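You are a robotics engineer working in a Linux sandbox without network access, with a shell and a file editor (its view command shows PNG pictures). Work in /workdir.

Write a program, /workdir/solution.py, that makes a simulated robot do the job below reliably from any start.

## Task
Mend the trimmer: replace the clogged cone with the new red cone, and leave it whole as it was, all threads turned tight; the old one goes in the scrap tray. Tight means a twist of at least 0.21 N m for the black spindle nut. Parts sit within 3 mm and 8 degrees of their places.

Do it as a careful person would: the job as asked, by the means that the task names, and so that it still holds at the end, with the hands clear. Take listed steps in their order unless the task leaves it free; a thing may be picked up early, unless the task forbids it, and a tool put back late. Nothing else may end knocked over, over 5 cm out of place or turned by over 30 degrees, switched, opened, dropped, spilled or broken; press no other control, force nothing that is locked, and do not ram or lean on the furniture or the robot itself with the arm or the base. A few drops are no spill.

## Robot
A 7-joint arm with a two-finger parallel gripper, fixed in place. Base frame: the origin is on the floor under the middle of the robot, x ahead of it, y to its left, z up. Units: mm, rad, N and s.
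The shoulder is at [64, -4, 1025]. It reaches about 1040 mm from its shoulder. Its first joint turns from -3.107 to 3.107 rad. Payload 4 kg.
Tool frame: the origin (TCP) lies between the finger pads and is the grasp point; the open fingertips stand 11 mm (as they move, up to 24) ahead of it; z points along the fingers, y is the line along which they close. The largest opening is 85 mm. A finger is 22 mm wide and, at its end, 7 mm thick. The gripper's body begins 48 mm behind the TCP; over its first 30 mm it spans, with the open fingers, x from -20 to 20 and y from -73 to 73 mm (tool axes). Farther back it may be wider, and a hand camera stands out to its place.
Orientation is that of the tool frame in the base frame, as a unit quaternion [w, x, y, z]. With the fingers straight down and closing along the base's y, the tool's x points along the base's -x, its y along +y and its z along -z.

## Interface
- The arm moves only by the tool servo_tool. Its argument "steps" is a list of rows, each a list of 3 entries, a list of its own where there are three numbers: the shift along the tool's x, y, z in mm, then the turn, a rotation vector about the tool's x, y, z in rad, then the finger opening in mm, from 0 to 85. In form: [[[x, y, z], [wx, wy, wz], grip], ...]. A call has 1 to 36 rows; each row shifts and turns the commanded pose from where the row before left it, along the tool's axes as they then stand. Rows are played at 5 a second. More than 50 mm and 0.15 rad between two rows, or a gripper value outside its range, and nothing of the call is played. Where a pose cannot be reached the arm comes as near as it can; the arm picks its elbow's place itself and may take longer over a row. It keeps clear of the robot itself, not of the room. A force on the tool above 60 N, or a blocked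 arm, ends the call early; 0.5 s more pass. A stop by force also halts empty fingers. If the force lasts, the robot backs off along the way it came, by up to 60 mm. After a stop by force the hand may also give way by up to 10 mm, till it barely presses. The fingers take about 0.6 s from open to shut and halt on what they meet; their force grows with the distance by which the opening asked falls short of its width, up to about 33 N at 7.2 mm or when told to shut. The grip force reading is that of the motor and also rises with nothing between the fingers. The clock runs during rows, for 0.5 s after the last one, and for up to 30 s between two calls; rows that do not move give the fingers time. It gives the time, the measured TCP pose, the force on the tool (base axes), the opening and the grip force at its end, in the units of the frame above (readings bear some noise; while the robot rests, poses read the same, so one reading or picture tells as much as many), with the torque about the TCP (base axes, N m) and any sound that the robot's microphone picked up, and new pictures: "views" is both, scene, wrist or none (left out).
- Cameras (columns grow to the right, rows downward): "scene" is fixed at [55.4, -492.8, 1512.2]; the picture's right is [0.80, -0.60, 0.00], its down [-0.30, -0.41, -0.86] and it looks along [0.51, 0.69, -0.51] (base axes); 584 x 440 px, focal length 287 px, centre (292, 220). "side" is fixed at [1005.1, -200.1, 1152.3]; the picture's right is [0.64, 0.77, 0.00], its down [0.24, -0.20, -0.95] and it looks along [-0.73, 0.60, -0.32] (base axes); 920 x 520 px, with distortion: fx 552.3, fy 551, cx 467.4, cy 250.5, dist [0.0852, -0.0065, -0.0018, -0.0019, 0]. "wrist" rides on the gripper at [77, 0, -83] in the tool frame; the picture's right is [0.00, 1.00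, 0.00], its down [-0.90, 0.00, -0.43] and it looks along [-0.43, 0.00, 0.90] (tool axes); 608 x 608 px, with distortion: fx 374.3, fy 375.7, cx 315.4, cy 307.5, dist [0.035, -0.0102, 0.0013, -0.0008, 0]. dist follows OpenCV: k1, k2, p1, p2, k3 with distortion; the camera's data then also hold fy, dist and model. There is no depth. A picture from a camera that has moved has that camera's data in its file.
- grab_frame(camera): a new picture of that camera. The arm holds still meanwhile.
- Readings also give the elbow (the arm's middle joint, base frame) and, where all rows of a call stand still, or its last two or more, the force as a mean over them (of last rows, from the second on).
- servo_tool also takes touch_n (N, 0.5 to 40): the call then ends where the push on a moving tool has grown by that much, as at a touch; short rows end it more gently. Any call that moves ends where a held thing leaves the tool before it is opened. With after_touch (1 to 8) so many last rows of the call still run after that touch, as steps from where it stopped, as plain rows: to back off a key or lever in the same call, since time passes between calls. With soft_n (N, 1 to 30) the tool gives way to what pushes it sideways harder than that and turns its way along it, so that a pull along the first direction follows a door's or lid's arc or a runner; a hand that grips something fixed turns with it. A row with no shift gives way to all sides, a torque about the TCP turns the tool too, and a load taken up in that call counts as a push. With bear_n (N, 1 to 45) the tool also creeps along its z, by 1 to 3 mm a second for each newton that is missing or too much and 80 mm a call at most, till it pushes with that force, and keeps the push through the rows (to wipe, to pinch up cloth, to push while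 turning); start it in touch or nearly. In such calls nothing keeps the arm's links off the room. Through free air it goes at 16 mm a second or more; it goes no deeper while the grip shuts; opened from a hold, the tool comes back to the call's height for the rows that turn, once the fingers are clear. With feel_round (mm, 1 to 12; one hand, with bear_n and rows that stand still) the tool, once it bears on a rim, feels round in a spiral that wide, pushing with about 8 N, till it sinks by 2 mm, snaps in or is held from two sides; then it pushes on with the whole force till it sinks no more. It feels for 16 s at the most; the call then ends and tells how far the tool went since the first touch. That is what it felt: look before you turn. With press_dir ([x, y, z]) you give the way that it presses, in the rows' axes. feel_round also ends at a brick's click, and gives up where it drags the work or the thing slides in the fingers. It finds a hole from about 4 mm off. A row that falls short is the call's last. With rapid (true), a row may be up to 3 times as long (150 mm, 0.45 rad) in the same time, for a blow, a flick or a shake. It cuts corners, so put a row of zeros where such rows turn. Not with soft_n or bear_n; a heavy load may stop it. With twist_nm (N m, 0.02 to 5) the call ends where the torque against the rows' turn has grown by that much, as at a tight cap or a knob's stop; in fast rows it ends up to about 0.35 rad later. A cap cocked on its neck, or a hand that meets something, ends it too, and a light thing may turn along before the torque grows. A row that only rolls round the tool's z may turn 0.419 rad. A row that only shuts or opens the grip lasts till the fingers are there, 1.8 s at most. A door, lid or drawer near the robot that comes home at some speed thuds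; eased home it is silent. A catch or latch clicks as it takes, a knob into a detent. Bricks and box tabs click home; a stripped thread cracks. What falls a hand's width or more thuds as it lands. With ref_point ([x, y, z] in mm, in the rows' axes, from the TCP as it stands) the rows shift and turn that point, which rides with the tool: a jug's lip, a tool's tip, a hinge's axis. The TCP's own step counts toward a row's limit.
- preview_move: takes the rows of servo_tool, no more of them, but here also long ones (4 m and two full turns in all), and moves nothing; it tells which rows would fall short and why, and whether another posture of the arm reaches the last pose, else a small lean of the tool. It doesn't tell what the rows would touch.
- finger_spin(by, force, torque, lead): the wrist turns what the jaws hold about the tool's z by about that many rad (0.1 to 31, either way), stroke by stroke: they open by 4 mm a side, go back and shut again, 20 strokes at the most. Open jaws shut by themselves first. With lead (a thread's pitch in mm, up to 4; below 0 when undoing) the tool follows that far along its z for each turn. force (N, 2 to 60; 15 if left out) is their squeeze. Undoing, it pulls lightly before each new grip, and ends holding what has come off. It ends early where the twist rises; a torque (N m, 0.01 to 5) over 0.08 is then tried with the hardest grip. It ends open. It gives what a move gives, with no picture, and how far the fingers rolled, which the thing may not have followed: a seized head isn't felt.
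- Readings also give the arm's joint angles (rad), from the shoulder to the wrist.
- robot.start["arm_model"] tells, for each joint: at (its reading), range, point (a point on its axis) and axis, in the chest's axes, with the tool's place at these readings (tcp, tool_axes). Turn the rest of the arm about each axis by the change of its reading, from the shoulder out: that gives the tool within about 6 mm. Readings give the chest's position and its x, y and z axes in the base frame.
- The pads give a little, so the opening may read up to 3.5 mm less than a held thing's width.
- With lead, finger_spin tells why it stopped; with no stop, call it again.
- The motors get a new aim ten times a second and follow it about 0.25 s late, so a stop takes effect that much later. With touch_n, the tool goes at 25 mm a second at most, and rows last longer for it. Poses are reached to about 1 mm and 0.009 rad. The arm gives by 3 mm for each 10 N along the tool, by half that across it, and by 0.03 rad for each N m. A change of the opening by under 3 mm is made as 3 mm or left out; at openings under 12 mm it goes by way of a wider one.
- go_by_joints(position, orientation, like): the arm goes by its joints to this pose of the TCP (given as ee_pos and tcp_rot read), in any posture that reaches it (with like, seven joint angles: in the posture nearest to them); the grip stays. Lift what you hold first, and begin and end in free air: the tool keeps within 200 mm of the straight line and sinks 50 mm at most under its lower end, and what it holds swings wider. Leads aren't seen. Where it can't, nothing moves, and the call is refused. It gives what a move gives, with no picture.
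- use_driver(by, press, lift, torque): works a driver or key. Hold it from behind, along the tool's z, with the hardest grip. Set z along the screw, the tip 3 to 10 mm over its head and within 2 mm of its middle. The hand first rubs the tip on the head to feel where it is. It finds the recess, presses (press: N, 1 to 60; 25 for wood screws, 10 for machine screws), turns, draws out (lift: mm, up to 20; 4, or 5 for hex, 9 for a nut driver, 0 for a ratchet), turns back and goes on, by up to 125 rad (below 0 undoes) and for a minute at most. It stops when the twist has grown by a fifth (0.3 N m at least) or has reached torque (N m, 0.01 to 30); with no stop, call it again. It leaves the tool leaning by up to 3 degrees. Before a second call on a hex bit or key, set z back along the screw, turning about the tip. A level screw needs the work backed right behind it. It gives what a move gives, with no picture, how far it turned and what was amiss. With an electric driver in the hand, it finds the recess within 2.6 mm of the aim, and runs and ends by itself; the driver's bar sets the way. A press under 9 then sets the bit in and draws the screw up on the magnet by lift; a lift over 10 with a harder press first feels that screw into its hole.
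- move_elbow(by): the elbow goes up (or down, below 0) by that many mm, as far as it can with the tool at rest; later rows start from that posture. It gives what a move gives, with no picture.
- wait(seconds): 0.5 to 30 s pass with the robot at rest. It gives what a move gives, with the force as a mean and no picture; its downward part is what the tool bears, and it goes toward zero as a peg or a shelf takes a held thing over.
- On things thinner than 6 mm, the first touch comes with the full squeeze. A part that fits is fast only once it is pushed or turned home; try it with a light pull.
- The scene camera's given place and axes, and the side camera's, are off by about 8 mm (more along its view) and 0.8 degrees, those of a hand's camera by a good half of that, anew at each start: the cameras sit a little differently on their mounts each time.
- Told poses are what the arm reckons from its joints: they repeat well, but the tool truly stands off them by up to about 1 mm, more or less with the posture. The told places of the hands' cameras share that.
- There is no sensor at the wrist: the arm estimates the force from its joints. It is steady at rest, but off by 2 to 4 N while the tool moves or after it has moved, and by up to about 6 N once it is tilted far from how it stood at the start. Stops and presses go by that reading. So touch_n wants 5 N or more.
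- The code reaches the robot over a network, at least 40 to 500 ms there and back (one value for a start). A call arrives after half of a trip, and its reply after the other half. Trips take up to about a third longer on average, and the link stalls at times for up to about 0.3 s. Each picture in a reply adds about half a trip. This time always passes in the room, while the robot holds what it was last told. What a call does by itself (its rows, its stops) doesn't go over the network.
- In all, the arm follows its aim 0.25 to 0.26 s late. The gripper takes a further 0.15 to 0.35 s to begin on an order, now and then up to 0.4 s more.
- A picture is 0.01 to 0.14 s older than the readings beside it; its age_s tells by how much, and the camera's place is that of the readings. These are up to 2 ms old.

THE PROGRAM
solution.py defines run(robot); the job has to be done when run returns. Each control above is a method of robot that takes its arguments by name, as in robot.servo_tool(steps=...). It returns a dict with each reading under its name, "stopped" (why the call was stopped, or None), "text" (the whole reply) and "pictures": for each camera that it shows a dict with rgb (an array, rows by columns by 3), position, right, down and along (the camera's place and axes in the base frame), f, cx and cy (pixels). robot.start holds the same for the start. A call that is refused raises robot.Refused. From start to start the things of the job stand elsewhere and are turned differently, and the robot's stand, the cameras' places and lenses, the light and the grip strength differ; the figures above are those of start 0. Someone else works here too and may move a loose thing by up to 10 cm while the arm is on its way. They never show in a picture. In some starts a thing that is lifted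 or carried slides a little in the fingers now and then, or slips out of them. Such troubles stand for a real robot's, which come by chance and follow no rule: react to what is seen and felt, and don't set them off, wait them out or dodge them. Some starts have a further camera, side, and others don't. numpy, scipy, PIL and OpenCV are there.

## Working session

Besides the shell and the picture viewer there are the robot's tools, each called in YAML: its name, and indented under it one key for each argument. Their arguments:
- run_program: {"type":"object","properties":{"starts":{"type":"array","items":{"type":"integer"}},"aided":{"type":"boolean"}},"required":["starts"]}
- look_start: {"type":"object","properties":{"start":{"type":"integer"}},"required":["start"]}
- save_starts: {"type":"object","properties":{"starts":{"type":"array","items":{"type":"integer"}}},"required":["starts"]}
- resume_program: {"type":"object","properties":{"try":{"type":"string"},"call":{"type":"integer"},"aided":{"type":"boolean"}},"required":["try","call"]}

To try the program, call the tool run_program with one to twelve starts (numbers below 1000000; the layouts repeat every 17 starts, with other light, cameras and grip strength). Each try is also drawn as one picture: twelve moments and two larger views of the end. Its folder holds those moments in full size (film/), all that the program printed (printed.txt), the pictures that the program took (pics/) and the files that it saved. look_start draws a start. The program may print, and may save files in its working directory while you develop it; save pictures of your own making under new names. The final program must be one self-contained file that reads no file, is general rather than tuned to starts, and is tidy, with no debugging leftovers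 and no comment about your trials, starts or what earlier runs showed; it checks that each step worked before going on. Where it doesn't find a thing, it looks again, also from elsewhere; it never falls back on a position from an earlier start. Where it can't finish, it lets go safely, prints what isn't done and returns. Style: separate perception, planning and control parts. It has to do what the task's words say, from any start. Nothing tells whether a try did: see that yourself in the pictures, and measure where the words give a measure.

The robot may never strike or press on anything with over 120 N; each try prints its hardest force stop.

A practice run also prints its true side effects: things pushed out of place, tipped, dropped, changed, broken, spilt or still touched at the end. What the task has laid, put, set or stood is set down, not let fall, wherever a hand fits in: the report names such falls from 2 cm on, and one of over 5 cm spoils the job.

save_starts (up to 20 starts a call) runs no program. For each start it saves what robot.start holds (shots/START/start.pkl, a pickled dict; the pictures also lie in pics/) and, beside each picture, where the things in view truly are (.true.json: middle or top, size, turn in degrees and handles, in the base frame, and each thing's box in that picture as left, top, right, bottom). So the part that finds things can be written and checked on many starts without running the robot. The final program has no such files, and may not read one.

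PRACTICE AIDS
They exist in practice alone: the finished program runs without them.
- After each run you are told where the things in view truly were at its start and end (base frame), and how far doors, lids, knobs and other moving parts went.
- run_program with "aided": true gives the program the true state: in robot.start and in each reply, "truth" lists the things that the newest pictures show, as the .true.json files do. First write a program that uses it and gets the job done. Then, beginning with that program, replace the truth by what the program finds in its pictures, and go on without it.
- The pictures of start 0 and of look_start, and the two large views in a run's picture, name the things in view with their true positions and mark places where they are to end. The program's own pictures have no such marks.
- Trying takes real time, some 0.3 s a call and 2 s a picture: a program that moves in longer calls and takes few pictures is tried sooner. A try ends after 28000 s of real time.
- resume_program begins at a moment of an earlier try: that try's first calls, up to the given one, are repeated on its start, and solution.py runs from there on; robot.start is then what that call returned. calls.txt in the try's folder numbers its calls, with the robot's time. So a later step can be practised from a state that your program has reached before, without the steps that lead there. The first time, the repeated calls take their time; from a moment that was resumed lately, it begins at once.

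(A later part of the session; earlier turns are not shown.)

View /workdir/runs/015_start70/film.png

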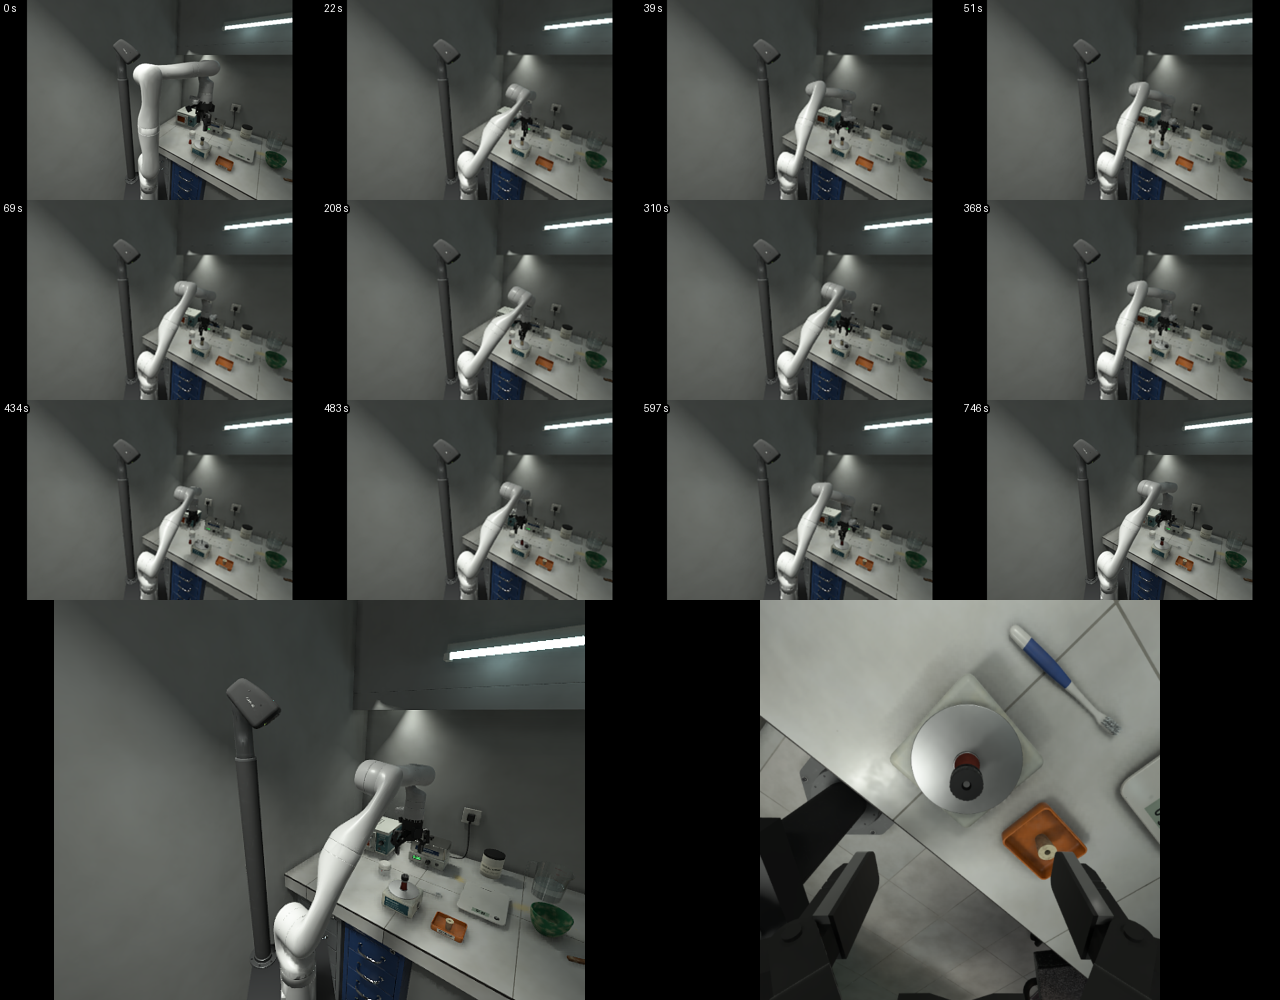

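```bash
cd /workdir && cat build.sh && wc -l src/*.py && cat src/a_head.py src/b_perc.py
```

```text
#!/bin/sh
cd /workdir; cat src/a_head.py src/b_perc.py src/c_plan.py src/d_ctrl.py > solution.py
[ "$1" = dev ] && cat dev/tail.py >> solution.py
[ -n "$2" ] && cat dev/$2 >> solution.py
python -c "import ast;ast.parse(open('solution.py').read())" && wc -l solution.py
  137 src/a_head.py
  378 src/b_perc.py
  291 src/c_plan.py
  479 src/d_ctrl.py
 1285 total
"""Replace the clogged cone of the bench trimmer with the new red one.

The nut and the flange come off the spindle and wait on the trimmer's plate,
the clogged cone goes in the scrap tray, and the red cone, the flange and the
nut go back on. Lengths are in mm and angles in rad, in the robot's base frame.
"""
from contextlib import suppress
from dataclasses import dataclass, replace
from enum import Enum, auto
from functools import cache, partial
from itertools import product

import cv2
import numpy as np
from scipy.optimize import least_squares
from scipy.spatial.transform import Rotation

UP = np.array([0.0, 0.0, 1.0])

# The furniture of the job; heights count from the bench top.
NOMINAL_BENCH_Z = 740.0
BODY_HALF_WIDTH = 66.0
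PLATE_RADIUS = 61.4
PLATE_HEIGHT = 80.0
SPINDLE_HEIGHT = 141.0
THREAD_START = 136.0
THREAD_PITCH = 1.25
TRAY_SIZE = np.array([110.0, 90.0])
TRAY_FLOOR = 4.0
TRAY_RIM = 25.0


@dataclass(frozen=True)
class Part:
    """A round part that threads onto the spindle."""
    name: str
    height: float
    foot_radius: float
    top_radius: float
    bore_radius: float
    seat: float      # height of its foot on the assembled trimmer
    grip: float      # height of the TCP over its foot in an upright grasp
    colour: str

    def flipped(self):
        return replace(self, foot_radius=self.top_radius, top_radius=self.foot_radius)

    def radius_at(self, height):
        return self.foot_radius + (self.top_radius - self.foot_radius) * height / self.height


NUT = Part("spindle nut", 16.0, 14.4, 14.4, 4.25, 129.0, 26.5, "black")
FLANGE = Part("flange", 9.0, 12.5, 12.5, 4.8, 120.0, 25.0, "steel")
OLD_CONE = Part("clogged cone", 36.0, 14.0, 10.1, 4.35, 84.0, 30.0, "beige")
NEW_CONE = Part("red cone", 36.0, 14.0, 10.1, 4.35, 84.0, 30.0, "red")
CONES = (OLD_CONE, NEW_CONE)
LOOSE_SUPPORTS = ("plate", "tray", "bench")


@dataclass(frozen=True, eq=False)
class Spot:
    """Where a part is: the middle of its foot, its axis, and what it rests on."""
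    foot: np.ndarray
    axis: np.ndarray
    support: str

    @property
    def upright(self):
        return self.axis[2] > 0.9

    @property
    def lying(self):
        return abs(self.axis[2]) < 0.9

    def middle(self, part):
        return self.foot + self.axis * part.height / 2


@dataclass(eq=False)
class Tray:
    centre: np.ndarray
    heading: float   # of its long side

    def holds(self, xy):
        offset = turned(np.asarray(xy)[:2] - self.centre, -self.heading)
        return bool(np.all(np.abs(offset) < TRAY_SIZE / 2 - 5))


@dataclass(eq=False)
class Site:
    """The trimmer and the tray as last measured."""
    spindle: np.ndarray
    bench_z: float = NOMINAL_BENCH_Z
    heading: float = 0.0
    tray: Tray = None

    def support_at(self, xy):
        """The name of the surface that a loose thing would rest on there."""
        offset = np.asarray(xy)[:2] - self.spindle
        if np.linalg.norm(offset) < 12:
            return "spindle"
        if np.abs(turned(offset, -self.heading)).max() < BODY_HALF_WIDTH:
            return "plate"
        return "tray" if self.tray and self.tray.holds(xy) else "bench"

    def level(self, support, part):
        heights = {"spindle": part.seat, "plate": PLATE_HEIGHT, "tray": TRAY_FLOOR, "bench": 0.0}
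        return self.bench_z + heights[support]


def wrap(angle):
    return (angle + np.pi) % (2 * np.pi) - np.pi


def direction(angle):
    return np.stack([np.cos(angle), np.sin(angle)], axis=-1)


def bearing(vector):
    return float(np.arctan2(vector[1], vector[0]))


def turned(xy, angle):
    cos, sin = np.cos(angle), np.sin(angle)
    return xy @ np.array([[cos, sin], [-sin, cos]])


def at_height(xy, z):
    xy = np.asarray(xy, float)[..., :2]
    return np.concatenate([xy, np.full(xy.shape[:-1] + (1,), float(z))], axis=-1)


def apart(a, b):
    """Distance between two points as seen from above."""
    return float(np.linalg.norm(np.asarray(a)[:2] - np.asarray(b)[:2]))


# =============================================================================
# Perception
# =============================================================================

AS_TOLD = np.zeros(6)
COMPASS = direction(np.linspace(0, 2 * np.pi, 32, endpoint=False))


class Camera:
    """The geometry of a picture; `mount` is a turn and a shift in the camera's axes."""

    def __init__(self, picture, mount=AS_TOLD):
        told = np.column_stack([picture[key] for key in ("right", "down", "along")])
        told = Rotation.from_matrix(told).as_matrix()
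        self.axes = told @ Rotation.from_rotvec(mount[:3]).as_matrix()
        self.origin = np.asarray(picture["position"], float) + told @ mount[3:]
        self.focal = np.array([picture["f"], picture.get("fy") or picture["f"]])
        self.centre = np.array([picture["cx"], picture["cy"]])
        dist = picture.get("dist")
        self.dist = np.zeros(5) if dist is None else np.asarray(dist, float)

    def project(self, points):
        local = (np.asarray(points, float) - self.origin) @ self.axes
        flat = np.clip(local[..., :2] / np.maximum(local[..., 2:], 1e-3), -1.6, 1.6)
        x, y = flat[..., 0], flat[..., 1]
        k1, k2, p1, p2, k3 = self.dist
        r2 = x * x + y * y
        gain = 1 + r2 * (k1 + r2 * (k2 + r2 * k3))
        u = x * gain + 2 * p1 * x * y + p2 * (r2 + 2 * x * x)
        v = y * gain + 2 * p2 * x * y + p1 * (r2 + 2 * y * y)
        return np.stack([u, v], axis=-1) * self.focal + self.centre

    def on_plane(self, pixels, z):
        """Where the rays through these pixels meet the level plane at height z."""
        flat = ((np.asarray(pixels, float) - self.centre) / self.focal).reshape(-1, 1, 2)
        flat = cv2.undistortPoints(flat, np.eye(3), self.dist).reshape(-1, 2)
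        rays = np.column_stack([flat, np.ones(len(flat))]) @ self.axes.T
        return self.origin[:2] + rays[:, :2] * (z - self.origin[2]) / np.minimum(rays[:, 2:], -1e-3)

    def pixel_size(self, point):
        return float(np.linalg.norm(point - self.origin) / self.focal[0])


class View(Camera):
    """A picture, balanced so that the bench is neutral and has a brightness near 1."""

    def __init__(self, picture, mount=AS_TOLD):
        super().__init__(picture, mount)
        self.picture = picture
        rgb = picture["rgb"].astype(np.float32)
        grey = rgb.mean(axis=2)
        bright = grey >= np.percentile(grey, 60)
        cast = np.median(rgb[bright] / (grey[bright, None] + 1e-3), axis=0)
        self.rgb = (rgb / (cast * np.median(grey[bright]) + 1e-3)).astype(np.float32)
        self.grey = self.rgb.mean(axis=2)
        self._masks = {}

    def sample(self, image, points, outside=0.0):
        pixels = self.project(points).astype(np.float32)
        return cv2.remap(image, pixels[..., 0], pixels[..., 1], cv2.INTER_LINEAR, borderValue=outside)

    def colour_mask(self, colour):
        if not self._masks:
            red, green, blue = cv2.split(cv2.GaussianBlur(self.rgb, (0, 0), 1.0) + 0.02)
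            g, b = green / red, blue / red
            masks = {"orange": (g < 0.75) & (g - b > 0.19) & (red > 0.1),
                     "warm": (g < 0.87) & (b < 0.85),
                     "red": (g < 0.7) & (g - b < 0.19) & (red > 0.1),
                     "beige": (g > 0.78) & (g < 1.02) & (g - b > 0.09) & (b < 0.88) & (red > 0.2),
                     "black": (g > 0.7) & (green < 0.5),
                     "steel": (b > 0.88) & (green > 0.42)}
            self._masks = {name: mask.astype(np.uint8) for name, mask in masks.items()}
        return self._masks[colour]

    def share(self, colour, points):
        """The share of these points that show in the given colour."""
        return float(self.sample(self.colour_mask(colour), points.reshape(1, -1, 3)).mean())

    def blobs(self, colour, opening=3):
        """The outlines, in pixels, of the patches of one colour."""
        kernel = cv2.getStructuringElement(cv2.MORPH_ELLIPSE, (opening, opening))
        mask = cv2.morphologyEx(self.colour_mask(colour), cv2.MORPH_OPEN, kernel)
        mask = cv2.morphologyEx(mask, cv2.MORPH_CLOSE, kernel)
        contours, _ = cv2.findContours(mask, cv2.RETR_EXTERNAL, cv2.CHAIN_APPROX_NONE)
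        return [contour[:, 0].astype(float) for contour in contours if len(contour) >= 8]

    def edges(self, points, erase=0):
        """The gradient of log brightness over a level grid, as complex numbers per cell.

        Dark lines under `erase` cells wide are left out.
        """
        patch = np.log(self.sample(self.grey, points, np.nan) + 0.08)
        if erase:
            closed = cv2.morphologyEx(np.nan_to_num(patch), cv2.MORPH_CLOSE, np.ones((erase, erase), np.uint8))
            patch = np.where(np.isnan(patch), patch, closed)
        patch = cv2.GaussianBlur(patch, (0, 0), 1.0)
        dx, dy = (np.nan_to_num(cv2.Sobel(patch, cv2.CV_32F, *order)) for order in ((1, 0), (0, 1)))
        return (dx + 1j * dy) / 8


def level_grid(centre, z, cells, cell):
    """A square of points at height z, reaching `cells` cells to each side of the centre."""
    steps = np.arange(-cells, cells + 1) * cell
    return at_height(np.dstack(np.meshgrid(centre[0] + steps, centre[1] + steps)), z)


def circle(centre, radius, axis=UP):
    across = np.cross(axis, [1.0, 0.0, 0.0] if abs(axis[2]) > 0.5 else UP)
    across /= np.linalg.norm(across)
    return centre + radius * COMPASS @ np.array([across, np.cross(axis, across)])


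def match_rings(view, near, z, radii, reach, count=1):
    """The best places, as (score, xy), for level concentric circles within `reach` of `near`.

    Edges count by their direction alone, so it doesn't matter which side is brighter.
    """
    if view.origin[2] - z < 50:
        return []
    cell = max(0.8 * (view.origin[2] - z) / view.focal[0], reach / 400, 0.3)
    pad = int(max(radii) / cell) + 4
    points = level_grid(near, z, int(reach / cell) + 1 + pad, cell)
    edges = view.edges(points)
    field = edges ** 2 / (np.abs(edges) ** 2 + 0.008 ** 2)

    rows, columns = np.mgrid[-pad:pad + 1, -pad:pad + 1]
    offset = columns + 1j * rows
    scores = []
    for radius in radii:
        band = np.exp(-0.5 * (np.abs(offset) - radius / cell) ** 2)
        kernel = (band / band.sum() * np.exp(2j * np.angle(offset))).astype(np.complex64)
        scores.append(cv2.filter2D(field.real, -1, kernel.real) + cv2.filter2D(field.imag, -1, kernel.imag))
    score = np.prod(np.maximum(scores, 0), axis=0) ** (1 / len(radii))

    peaks = (score > 0.1) & (score == cv2.dilate(score, np.ones((7, 7), np.uint8)))
    peaks &= np.linalg.norm(points[..., :2] - np.asarray(near)[:2], axis=2) <= reach
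    matches = []
    for row, column in np.argwhere(peaks)[np.argsort(-score[peaks])[:count]]:
        lines = (score[row, column - 1:column + 2], score[row - 1:row + 2, column])
        shift = np.array([(a - c) / (2 * (a - 2 * b + c) - 1e-9) for a, b, c in lines])
        matches.append((float(score[row, column]), points[row, column, :2] + cell * shift))
    return matches


def facing_arc(view, centre, radius, half_angle):
    """Points of a level circle on the side that faces the camera."""
    angles = bearing(view.origin - centre) + np.linspace(-half_angle, half_angle, 15)
    return at_height(centre[:2] + radius * direction(angles), centre[2])


def find_top_face(view, part, near, z, reach, least=0.45):
    """Places within `reach` of `near` that show the part's top face at height z, as (score, xy)."""
    middle = (part.top_radius + part.bore_radius) / 2
    return [(score, xy)
            for score, xy in match_rings(view, near, z, (part.top_radius, part.bore_radius), reach, 4)
            if score > least and view.share(part.colour, circle(at_height(xy, z), middle)) > 0.6]


def find_trays(view, bench_z):
    """Orange patches, as (misfit to the tray's size, tray), best first."""
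    found = []
    for outline in view.blobs("orange"):
        ground = view.on_plane(outline, bench_z + 0.7 * TRAY_RIM).astype(np.float32)
        centre, size, degrees = cv2.minAreaRect(ground)
        heading = np.radians(degrees) + (np.pi / 2 if size[1] > size[0] else 0)
        misfit = np.abs(np.log((np.sort(size)[::-1] + 1) / TRAY_SIZE)).max()
        found.append((float(misfit), Tray(np.array(centre), heading)))
    return sorted(found, key=lambda item: item[0])


def find_trimmer(picture, bench_z):
    """The assembled trimmer: the black nut over the middle of a round plate.

    The plate's apparent size tells roughly how far the camera sits off along its view.
    Gives (mount, spindle), or None.
    """
    nut_z, plate_z = bench_z + NUT.seat + NUT.height, bench_z + PLATE_HEIGHT
    told = View(picture)
    found = []
    for _, xy in find_top_face(told, NUT, told.on_plane(told.centre, nut_z)[0], nut_z, 330, 0.35):
        for depth in np.arange(-28.0, 29.0, 4.0):
            mount = np.r_[AS_TOLD[:5], depth]
            view = View(picture, mount)
            spindle = view.on_plane(told.project(at_height(xy, nut_z)), nut_z)[0]
            found += [(score, mount, spindle) for score, _ in match_rings(view, spindle, plate_z, (PLATE_RADIUS,), 8)]
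    score, mount, spindle = max(found, key=lambda item: item[0], default=(0.0, None, None))
    return (mount, spindle) if score > 0.45 else None


def calibrate(pictures, mount, spindle, z):
    """The hand camera's mount and the spindle's place, from pictures of the nut's top at height z.

    Starts from rough values. Gives (mount, spindle), or None where the pictures don't agree on them.
    """
    spread = np.array([0.01, 0.01, 0.01, 8.0, 8.0, 8.0])
    guess = np.r_[mount, spindle]
    for reach in (30, 6, 3):
        sightings = []
        for picture in pictures:
            view = View(picture, guess[:6])
            for _, xy in find_top_face(view, NUT, guess[6:], z, reach)[:1]:
                sightings.append((picture, view.project(at_height(xy, z))))
        if len(sightings) < 4:
            return None

        def errors(values):
            misses = [Camera(picture, values[:6]).project(at_height(values[6:], z)) - pixel
                      for picture, pixel in sightings]
            return np.r_[np.concatenate(misses), 0.5 * values[:6] / spread]

        fit = least_squares(errors, guess, loss="soft_l1", f_scale=0.5, x_scale=np.r_[spread, 1, 1])
        guess = fit.x
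    agreed = len(sightings) >= len(pictures) - 2 and np.median(np.abs(fit.fun[:-6])) < 1.0
    return (guess[:6], guess[6:]) if agreed else None


def body_heading(views, site):
    """How the trimmer's square body is turned, from the straight edges round its plate."""
    points = level_grid(site.spindle, site.bench_z + PLATE_HEIGHT - 5, 120, 1.0)
    radius = np.linalg.norm(points[..., :2] - site.spindle, axis=2)
    edges = np.concatenate([view.edges(points)[(radius > PLATE_RADIUS + 8) & (radius < 105)]
                            for view in views])
    return float(np.angle(np.sum(edges ** 4 / (np.abs(edges) ** 2 + 0.01 ** 2) ** 2)) / 4)


def cone_on_spindle(view, cone, site):
    """Whether the spindle shows this cone's colour all the way down to its seat."""
    seat = at_height(site.spindle, site.level("spindle", cone))
    return all(view.share(cone.colour, facing_arc(view, seat + height * UP, cone.radius_at(height), 0.7))
               > 0.6 for height in (5.0, 10.0))


def cone_covered(view, cone, site):
    """Whether something hides the top face of the cone on the spindle."""
    top = at_height(site.spindle, site.level("spindle", cone) + cone.height)
    return view.share(cone.colour, facing_arc(view, top, 7.5, 1.5)) < 0.3


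def nut_height(view, site):
    """The height of the nut's foot on the spindle, or None if it isn't there."""
    tops = site.level("spindle", NUT) + NUT.height + np.arange(-2.0, 14.0, 2.0)
    faces = [(score, at_height(xy, z)) for z in tops
             for score, xy in find_top_face(view, NUT, site.spindle, z, 2.0)]
    if not faces:
        return None
    ray = max(faces, key=lambda face: face[0])[1] - view.origin
    along = (site.spindle - view.origin[:2]) @ ray[:2] / (ray[:2] @ ray[:2])
    return float(view.origin[2] + along * ray[2] - NUT.height)


def find_on_spindle(view, part, site):
    z = site.level("spindle", part)
    if part is NUT:
        z = nut_height(view, site)
        there = z is not None
    elif part is FLANGE:
        there = any(cone_on_spindle(view, cone, site) and cone_covered(view, cone, site) for cone in CONES)
    else:
        there = cone_on_spindle(view, part, site)
    return Spot(at_height(site.spindle, z), UP, "spindle") if there else None


def find_standing(view, part, site, near, reach):
    """A loose part on its foot, or a cone on its head."""
    found = []
    for support, upright in product(LOOSE_SUPPORTS, (True, False) if part in CONES else (True,)):
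        bottom = site.level(support, part)
        top = bottom + part.height
        for score, xy in find_top_face(view, part if upright else part.flipped(), near, top, reach, 0.55):
            spot = Spot(at_height(xy, bottom), UP, support) if upright else Spot(at_height(xy, top), -UP, support)
            if site.support_at(xy) == support:
                found.append((score, spot))
    return max(found, key=lambda item: item[0])[1] if found else None


def lying_spot(cone, site, support, values):
    """A cone on its side with its middle over (x, y) and its top towards a heading."""
    x, y, heading = values
    slant = np.arctan((cone.foot_radius - cone.top_radius) / cone.height)
    axis = np.r_[np.cos(slant) * direction(heading), -np.sin(slant)]
    middle = np.array([x, y, site.level(support, cone) + cone.radius_at(cone.height / 2)])
    return Spot(middle - axis * cone.height / 2, axis, support)


def silhouette(camera, part, spot):
    """The pixels of a part's two rims."""
    return camera.project(np.r_[circle(spot.foot, part.foot_radius, spot.axis),
                                circle(spot.foot + part.height * spot.axis, part.top_radius, spot.axis)])


def find_lying(view, cone, site, near, reach):
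    """A cone on its side, by fitting its silhouette to the patches of its colour."""
    found = []
    for outline, support in product(view.blobs(cone.colour, 5), LOOSE_SUPPORTS):
        z = site.level(support, cone) + cone.foot_radius
        xy = view.on_plane(outline.mean(axis=0), z)[0]
        scale = view.pixel_size(at_height(xy, z))
        seen = (outline @ COMPASS.T).max(axis=0)
        if (apart(xy, near) > reach + cone.height / 2 or site.support_at(xy) != support
                or not 20 < scale * np.ptp(outline, axis=0).max() < 70):
            continue

        def errors(values):
            model = silhouette(view, cone, lying_spot(cone, site, support, values))
            excess = (model @ COMPASS.T).max(axis=0) - seen
            return scale * (excess - np.clip(excess.mean(), 0.0, 2.0))

        for heading in np.arange(6) * np.pi / 3:
            fit = least_squares(errors, np.r_[xy, heading], loss="soft_l1", f_scale=0.5, max_nfev=20)
            found.append((np.sqrt(np.mean(fit.fun ** 2)), lying_spot(cone, site, support, fit.x)))
    misfit, spot = min(found, key=lambda item: item[0], default=(np.inf, None))
    return spot if misfit < 1.2 else None


def find_part(view, part, site, near, reach):
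    """The part's spot if it shows within about `reach` of `near`, else None."""
    spot = None
    if 50 < apart(view.origin, site.spindle) < 160:
        spot = find_on_spindle(view, part, site)
    spot = spot or find_standing(view, part, site, near, reach)
    if spot is None and part in CONES:
        spot = find_lying(view, part, site, near, reach)
    return spot


def find_in_place(view, part, site, spot):
    """A loose part's spot measured from close by, or None if it isn't where it was."""
    if spot.lying:
        again = find_lying(view, part, site, spot.foot, 10.0)
        return again if again and apart(again.foot, spot.foot) < 5 and again.axis @ spot.axis > 0.97 else None
    radii = (part.top_radius if spot.upright else part.foot_radius, part.bore_radius)
    matches = match_rings(view, spot.foot, site.level(spot.support, part) + part.height, radii, 4.0)
    return next((replace(spot, foot=at_height(xy, spot.foot[2])) for score, xy in matches if score > 0.4), None)


def find_tray(view, site):
    """The tray, if all of it shows."""
    return next((tray for misfit, tray in find_trays(view, site.bench_z)
                 if misfit < 0.13 and apart(tray.centre, site.spindle) < 500), None)


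def over_tray_floor(view, site, xy):
    """Whether the tray shows round a place where something is about to be set down."""
    floor = at_height(xy, site.bench_z + TRAY_FLOOR)
    return view.share("warm", facing_arc(view, floor, 28.0, 1.2)) > 0.6


class Clutter:
    """Where the bench round a place shows the edges of things, or doesn't show at all."""
    CELL = 1.5
    CELLS = 100

    def __init__(self, view, place, bench_z, ignored=None):
        """`ignored` holds the pixels of a thing that doesn't count, such as the one to be picked."""
        points = level_grid(place, bench_z, self.CELLS, self.CELL)
        self.place = at_height(place, bench_z)
        slope = np.abs(view.edges(points, erase=4))
        slope[np.isnan(view.sample(view.grey, points, np.nan))] = 1
        if ignored is not None:
            own = np.zeros(view.grey.shape, np.uint8)
            cv2.fillConvexPoly(own, cv2.convexHull(ignored.astype(np.int32)), 1)
            shade = cv2.getStructuringElement(cv2.MORPH_ELLIPSE, (21, 21))
            slope[cv2.dilate(view.sample(own, points), shade) > 0] = 0
        marked = cv2.dilate(np.clip(slope / 0.02 - 1, 0, 1), np.ones((7, 7), np.uint8))
        self.map = cv2.GaussianBlur(marked, (0, 0), 4.0)

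    def at(self, points):
        cells = np.rint((points[:, :2] - self.place[:2]) / self.CELL).astype(int)
        columns, rows = np.clip(cells + self.CELLS, 0, 2 * self.CELLS).T
        return self.map[rows, columns]

    def crowding(self, point):
        """How much lies round a point, or between it and the place, as the bench's edge might."""
        around = np.vstack([circle(point, radius) for radius in (10, 25, 40, 55)])
        between = np.linspace(self.place, point, int(apart(self.place, point) / 3) + 1)
        return float(4 * self.at(around).mean() + self.at(between).sum() / 5)
```

```bash
cd /workdir && cat src/c_plan.py
```

```text
# =============================================================================
# Planning
# =============================================================================

FINGERTIP = 24.0          # ahead of the TCP, with the fingers nearly shut
FINGER_HALF_WIDTH = 11.0
UPPER_ARM = 420.8
FOREARM = 314.4
WRIST = 309.5             # behind the TCP
WRIST_REACH = (270.0, 728.0)
WRIST_BEND = (0.12, 1.95)
MAX_ROLL = 2.6
MAX_LEAN = 1.4
TIPPING_ANGLE = 1.0
FULL_OPENING = 85.0
GRASP_OPENING = 46.0
WIDE_OPENING = 56.0       # takes a lying cone whichever way it is turned
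TRAVEL_HEIGHT = 200.0     # of the TCP; a held part then clears the spindle
PARKING_RADIUS = 42.0
HEADINGS = np.linspace(-np.pi, np.pi, 72, endpoint=False)


@dataclass(frozen=True, eq=False)
class Pose:
    """A pose of the tool. The hand camera stands out towards `heading`; `lean` raises it."""
    position: np.ndarray
    heading: float
    lean: float = 0.0

    @property
    def axes(self):
        (cos, sin), (level, raised) = direction(self.heading), direction(self.lean)
        return np.array([[level * cos, sin, raised * cos],
                         [level * sin, -cos, raised * sin],
                         [raised, 0.0, -level]])

    def shifted(self, shift):
        return replace(self, position=self.position + shift)

    def at_z(self, z):
        return replace(self, position=at_height(self.position, z))


def pose_with(offset, point, heading, lean):
    """The pose that brings `offset`, a point in the tool frame, to `point`."""
    pose = Pose(point, heading, lean)
    return pose.shifted(-pose.axes @ offset)


def fingers_at(point, heading, lean):
    """The pose with the middle of the pads over `point` and their lowest corner level with it."""
    depth = FINGERTIP / 2
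    rise = depth * np.cos(lean) + FINGER_HALF_WIDTH * abs(np.sin(lean))
    return pose_with(depth * UP, point + rise * UP, heading, lean)


class Carry(Enum):
    """What a grasp is good for."""
    STANDING = auto()    # the part stands and stays so
    RIGHTING = auto()    # it lies, and a turn of the wrist stands it up
    LYING = auto()       # it lies and stays so
    TIPPING = auto()     # it stands on its head, and is tipped till it settles on its side


@dataclass(frozen=True, eq=False)
class Grasp:
    pose: Pose
    carry: Carry = Carry.STANDING

    @property
    def opening(self):
        return WIDE_OPENING if self.carry is Carry.LYING else GRASP_OPENING


@dataclass(frozen=True, eq=False)
class Hold:
    """A part in the hand. Its axis and the point that it will rest on are in the tool frame."""
    part: Part
    grasp: Grasp
    base: np.ndarray
    axis: np.ndarray

    @property
    def lean(self):
        """The lean of the tool at which the part rests."""
        lean = self.grasp.pose.lean
        if self.grasp.carry is Carry.RIGHTING:
            return float(np.arctan2(self.axis[0], -self.axis[2]))
        if self.grasp.carry is Carry.TIPPING:
            return lean + TIPPING_ANGLE if lean + TIPPING_ANGLE < MAX_LEAN else lean - TIPPING_ANGLE
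        return lean


def outline_points(x_range, y_range, z):
    xs, ys = (np.linspace(low, high, int((high - low) / 8) + 2) for low, high in (x_range, y_range))
    return np.array([(x, y, z) for x, y in [*product(xs, y_range), *product(x_range, ys)]], float)


@cache
def finger_points(opening):
    """The outside of the open fingers and their links, in the tool frame."""
    gap = opening / 2
    slices = [(22, 11, 7), (10, 11, 9), (-2, 11, 12), (-14, 12, 17), (-24, 20, 30), (-36, 20, 36)]
    finger = np.vstack([outline_points((-x, x), (gap, gap + y), z) for z, x, y in slices])
    return np.vstack([finger, finger * [1, -1, 1]])


@cache
def body_points():
    """The outside of the gripper's body, the wrist and the hand camera, in the tool frame."""
    slices = [(-48, 20, 66), (-63, 20, 70), (-78, 38, 70), (-100, 40, 45)]
    slices += [(z, 48, 48) for z in range(-125, -320, -25)]
    camera = [outline_points((50, 104), (-26, 26), z) for z in (-64, -85, -106)]
    return np.vstack([outline_points((-x, x), (-y, y), z) for z, x, y in slices] + camera)


def cheapest(options, limit=np.inf):
    """Of (cost, option) pairs, the option with the least cost, or None if none is under the limit."""
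    cost, option = min(options, key=lambda pair: pair[0], default=(np.inf, None))
    return option if cost < limit else None


class Planner:
    """Chooses poses that the arm reaches and that keep the hand clear of what is known."""

    def __init__(self, shoulder, site):
        self.shoulder = shoulder
        self.site = site
        self.spots = {}
        self.blocked = []    # poses that the hand was stopped on its way to

    def azimuth(self, point):
        return bearing(np.asarray(point)[:2] - self.shoulder[:2])

    def wrist_roll(self, pose):
        """The last joint's angle at a pose with the elbow up; infinite where the arm can't take that pose."""
        x_axis, y_axis, z_axis = pose.axes.T
        wrist = pose.position - WRIST * z_axis - self.shoulder
        span = np.linalg.norm(wrist)
        if not WRIST_REACH[0] < span < WRIST_REACH[1]:
            return np.inf
        pitch = np.arcsin(wrist[2] / span) - np.arccos((span ** 2 + FOREARM ** 2 - UPPER_ARM ** 2) / (2 * span * FOREARM))
        forearm = np.r_[np.cos(pitch) * direction(bearing(wrist)), np.sin(pitch)]
        if not WRIST_BEND[0] < np.arccos(forearm @ z_axis) < WRIST_BEND[1]:
            return np.inf
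        return float(np.arctan2(forearm @ y_axis, forearm @ x_axis))

    def above(self, pose):
        return pose.at_z(self.site.bench_z + TRAVEL_HEIGHT)

    def way_to(self, pose):
        """The poses at travel height that lead to a pose. The hand travels and turns upright, and leans last."""
        above = self.above(pose)
        if abs(pose.lean) < 0.05:
            return [above]
        return [self.lookout(pose.position, pose.heading - self.azimuth(pose.position)), above]

    def lookout(self, xy, roll, height=TRAVEL_HEIGHT):
        """An upright pose over a place, drawn in towards the robot where that is out of reach."""
        z = self.site.bench_z + height
        farthest = np.sqrt(WRIST_REACH[1] ** 2 - (z + WRIST - self.shoulder[2]) ** 2) - 3
        radius = np.clip(apart(xy, self.shoulder), 300.0, farthest)
        azimuth = self.azimuth(xy)
        return Pose(at_height(self.shoulder[:2] + radius * direction(azimuth), z), azimuth + roll)

    def search_route(self, near, roll):
        """Lookouts as (pose, place to search, reach): over `near`, then all round the trimmer."""
        for turn in (roll, -1.6 if roll > 0 else 1.6):
            yield self.lookout(near, turn), near, 140.0
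        ring = self.site.spindle + 190 * direction(self.site.heading + np.arange(8) * np.pi / 4)
        places = [self.site.spindle, *ring]
        for turn in (0.0, 1.6):
            for xy in sorted(places, key=lambda xy: apart(xy, near)):
                yield self.lookout(xy, turn, TRAVEL_HEIGHT + 60), xy, 260.0

    def clearances(self, points, part):
        """How far these points keep from the bench, the trimmer, the tray and each other part."""
        site = self.site
        xy, height = points[:, :2], points[:, 2] - site.bench_z
        solids = [(-np.inf, 0.0),
                  (np.abs(turned(xy - site.spindle, -site.heading)).max(axis=1) - BODY_HALF_WIDTH, PLATE_HEIGHT),
                  (np.linalg.norm(xy - site.spindle, axis=1) - 4, SPINDLE_HEIGHT)]
        if site.tray:
            walls = (np.abs(turned(xy - site.tray.centre, -site.tray.heading)) - TRAY_SIZE / 2).max(axis=1)
            solids.append((np.abs(walls + 2) - 2, TRAY_RIM))
        for other, spot in self.spots.items():
            if other is not part:
                middle = spot.middle(other)
                radius = 0.6 * other.height if spot.lying else other.foot_radius
                solids.append((np.linalg.norm(xy - middle[:2], axis=1) - radius,
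                               middle[2] + other.height / 2 - site.bench_z))
        return np.array([np.maximum(aside, height - top).min() for aside, top in solids])

    def cost(self, pose, opening, part, floor, clutter=None):
        """How awkward it is to have the open hand at a pose; infinite where it can't be there."""
        roll = max(abs(self.wrist_roll(step)) for step in [pose, *self.way_to(pose)])
        if roll > MAX_ROLL or abs(pose.lean) > MAX_LEAN:
            return np.inf
        fingers, body = (pose.position + points @ pose.axes.T for points in (finger_points(opening), body_points()))
        tips = fingers[fingers[:, 2] < floor + 35]
        fingers[:, 2] = np.maximum(fingers[:, 2], floor + 12)    # they are meant to come near the floor
        hand = np.vstack([fingers, body])
        clearances = self.clearances(hand, part)
        if clearances.min() < 2:
            return np.inf
        cost = np.sum(np.maximum(20 - clearances, 0) ** 2) / 20 + 25 * abs(pose.lean) + roll ** 2 / 2
        cost += 25 * sum(apart(pose.position, other.position) < 20 and np.cos(pose.heading - other.heading) ** 2 > 0.8
                         for other in self.blocked)
        if clutter:
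            low = clutter.at(hand[hand[:, 2] < self.site.bench_z + 65])
            cost += 25 * clutter.at(tips).max() ** 2 + 15 * low.max() + 30 * low.mean()
        return cost

    def costed(self, grasp, part, spot, clutter, extra=0.0):
        floor = self.site.level(spot.support, part)
        return extra + self.cost(grasp.pose, grasp.opening, part, floor, clutter), grasp

    def standing_grasps(self, part, spot, clutter, carry):
        """Straight down, else leaning to reach further, or leaning and off centre to keep clear of something."""
        point = at_height(spot.foot, self.site.level(spot.support, part) + part.grip - FINGERTIP)
        for lean, heading, offset in product((0.0, 0.15, -0.15, 0.3, -0.3, 0.45, 0.6), HEADINGS, (0, 4, -4)):
            pose = fingers_at(point + offset * np.r_[direction(heading), 0], heading, lean)
            yield self.costed(Grasp(pose, carry), part, spot, clutter, extra=3 * abs(offset))

    def righting_grasps(self, cone, spot, clutter):
        """Across a lying cone, with the camera over its top end; the lean saves that much of the turn."""
        point = at_height(spot.middle(cone), self.site.level(spot.support, cone) + 3)
        for lean in (0.0, -0.2, -0.4):
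            grasp = Grasp(fingers_at(point, bearing(spot.axis), lean), Carry.RIGHTING)
            yield self.costed(grasp, cone, spot, clutter, extra=40 * (lean + 0.4))

    def lying_grasps(self, cone, spot, clutter):
        """Across a lying cone or by its ends; askew or off its middle where there is no room for that."""
        point = at_height(spot.middle(cone), self.site.level(spot.support, cone) + 3)
        for lean, skew, offset in product((0.0, 0.2, -0.2, 0.4, -0.4, 0.6, 0.8), HEADINGS[::2], (0, 5, -5)):
            heading = bearing(spot.axis) + skew
            pose = fingers_at(point + offset * np.r_[direction(heading), 0], heading, lean)
            extra = 15 * abs(np.sin(2 * skew)) + 3 * abs(np.sin(skew)) + abs(offset)
            yield self.costed(Grasp(pose, Carry.LYING), cone, spot, clutter, extra)

    def grasp(self, part, spot, clutter):
        """The best grasp; the red cone has to end upright, if need be by way of its side."""
        if not spot.lying:
            carry = Carry.TIPPING if part is NEW_CONE and not spot.upright else Carry.STANDING
            return cheapest(self.standing_grasps(part, spot, clutter, carry))
        righting = cheapest(self.righting_grasps(part, spot, clutter), limit=50) if part is NEW_CONE else None
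        return righting or cheapest(self.lying_grasps(part, spot, clutter))

    def placings(self, hold, point, tilts=(0.0,)):
        """Poses that rest the held part at a point; from one of the small `tilts` it rocks level by itself."""
        for tilt, heading in product(tilts, HEADINGS):
            pose = pose_with(hold.base, point, heading, hold.lean + tilt)
            yield 70 * abs(tilt) + self.cost(pose, hold.grasp.opening, hold.part, point[2]), pose

    def onto_spindle(self, hold, point):
        if hold.part is NUT:    # with room in the last joint for the first stroke
            return pose_with(hold.base, point, self.azimuth(point) + np.pi / 2, hold.lean)
        return cheapest(self.placings(hold, point))

    def into_tray(self, hold):
        point = at_height(self.site.tray.centre, self.site.level("tray", hold.part))
        return cheapest(self.placings(hold, point, tilts=(0.0, 0.15, -0.15, 0.3)))

    def onto_plate(self, hold):
        """On a free place of the trimmer's plate, by choice to the arm's left or right."""
        sideways = self.azimuth(self.site.spindle) + np.pi / 2
        tilts = (0.0, -0.15, -0.3) if hold.grasp.carry is Carry.RIGHTING else (0.0,)
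        others = [spot.middle(other) for other, spot in self.spots.items() if spot.support == "plate"]
        options = []
        for rank, eighths in enumerate((4, 0, 2, 1, 3, 5, 7, 6)):
            xy = self.site.spindle + PARKING_RADIUS * direction(sideways + eighths * np.pi / 4)
            if all(apart(xy, other) > 50 for other in others):
                point = at_height(xy, self.site.level("plate", hold.part))
                options += [(cost + 3 * rank, pose) for cost, pose in self.placings(hold, point, tilts)]
        return cheapest(options)

    def onto_bench(self, hold, clutter):
        """Where to lay a cone down, and turned which way, so that it is easy to stand up."""
        cone, bench_z = hold.part, self.site.bench_z
        points = [point for point in level_grid(clutter.place, bench_z, 5, 20.0).reshape(-1, 3)
                  if apart(point, self.site.spindle) > 130 and apart(self.lookout(point, 0.0).position, point) < 1]
        options = []
        for point, heading in product(sorted(points, key=clutter.crowding)[:8], HEADINGS[::3]):
            pose = pose_with(hold.base, point, heading, hold.lean)
            spot = lying_spot(cone, self.site, "bench", (*point[:2], bearing(pose.axes @ hold.axis)))
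            next_cost = min(cost for cost, _ in self.righting_grasps(cone, spot, clutter))
            options.append((next_cost + 20 * clutter.crowding(point)
                            + self.cost(pose, hold.grasp.opening, cone, bench_z, clutter), pose))
        return cheapest(options)
```

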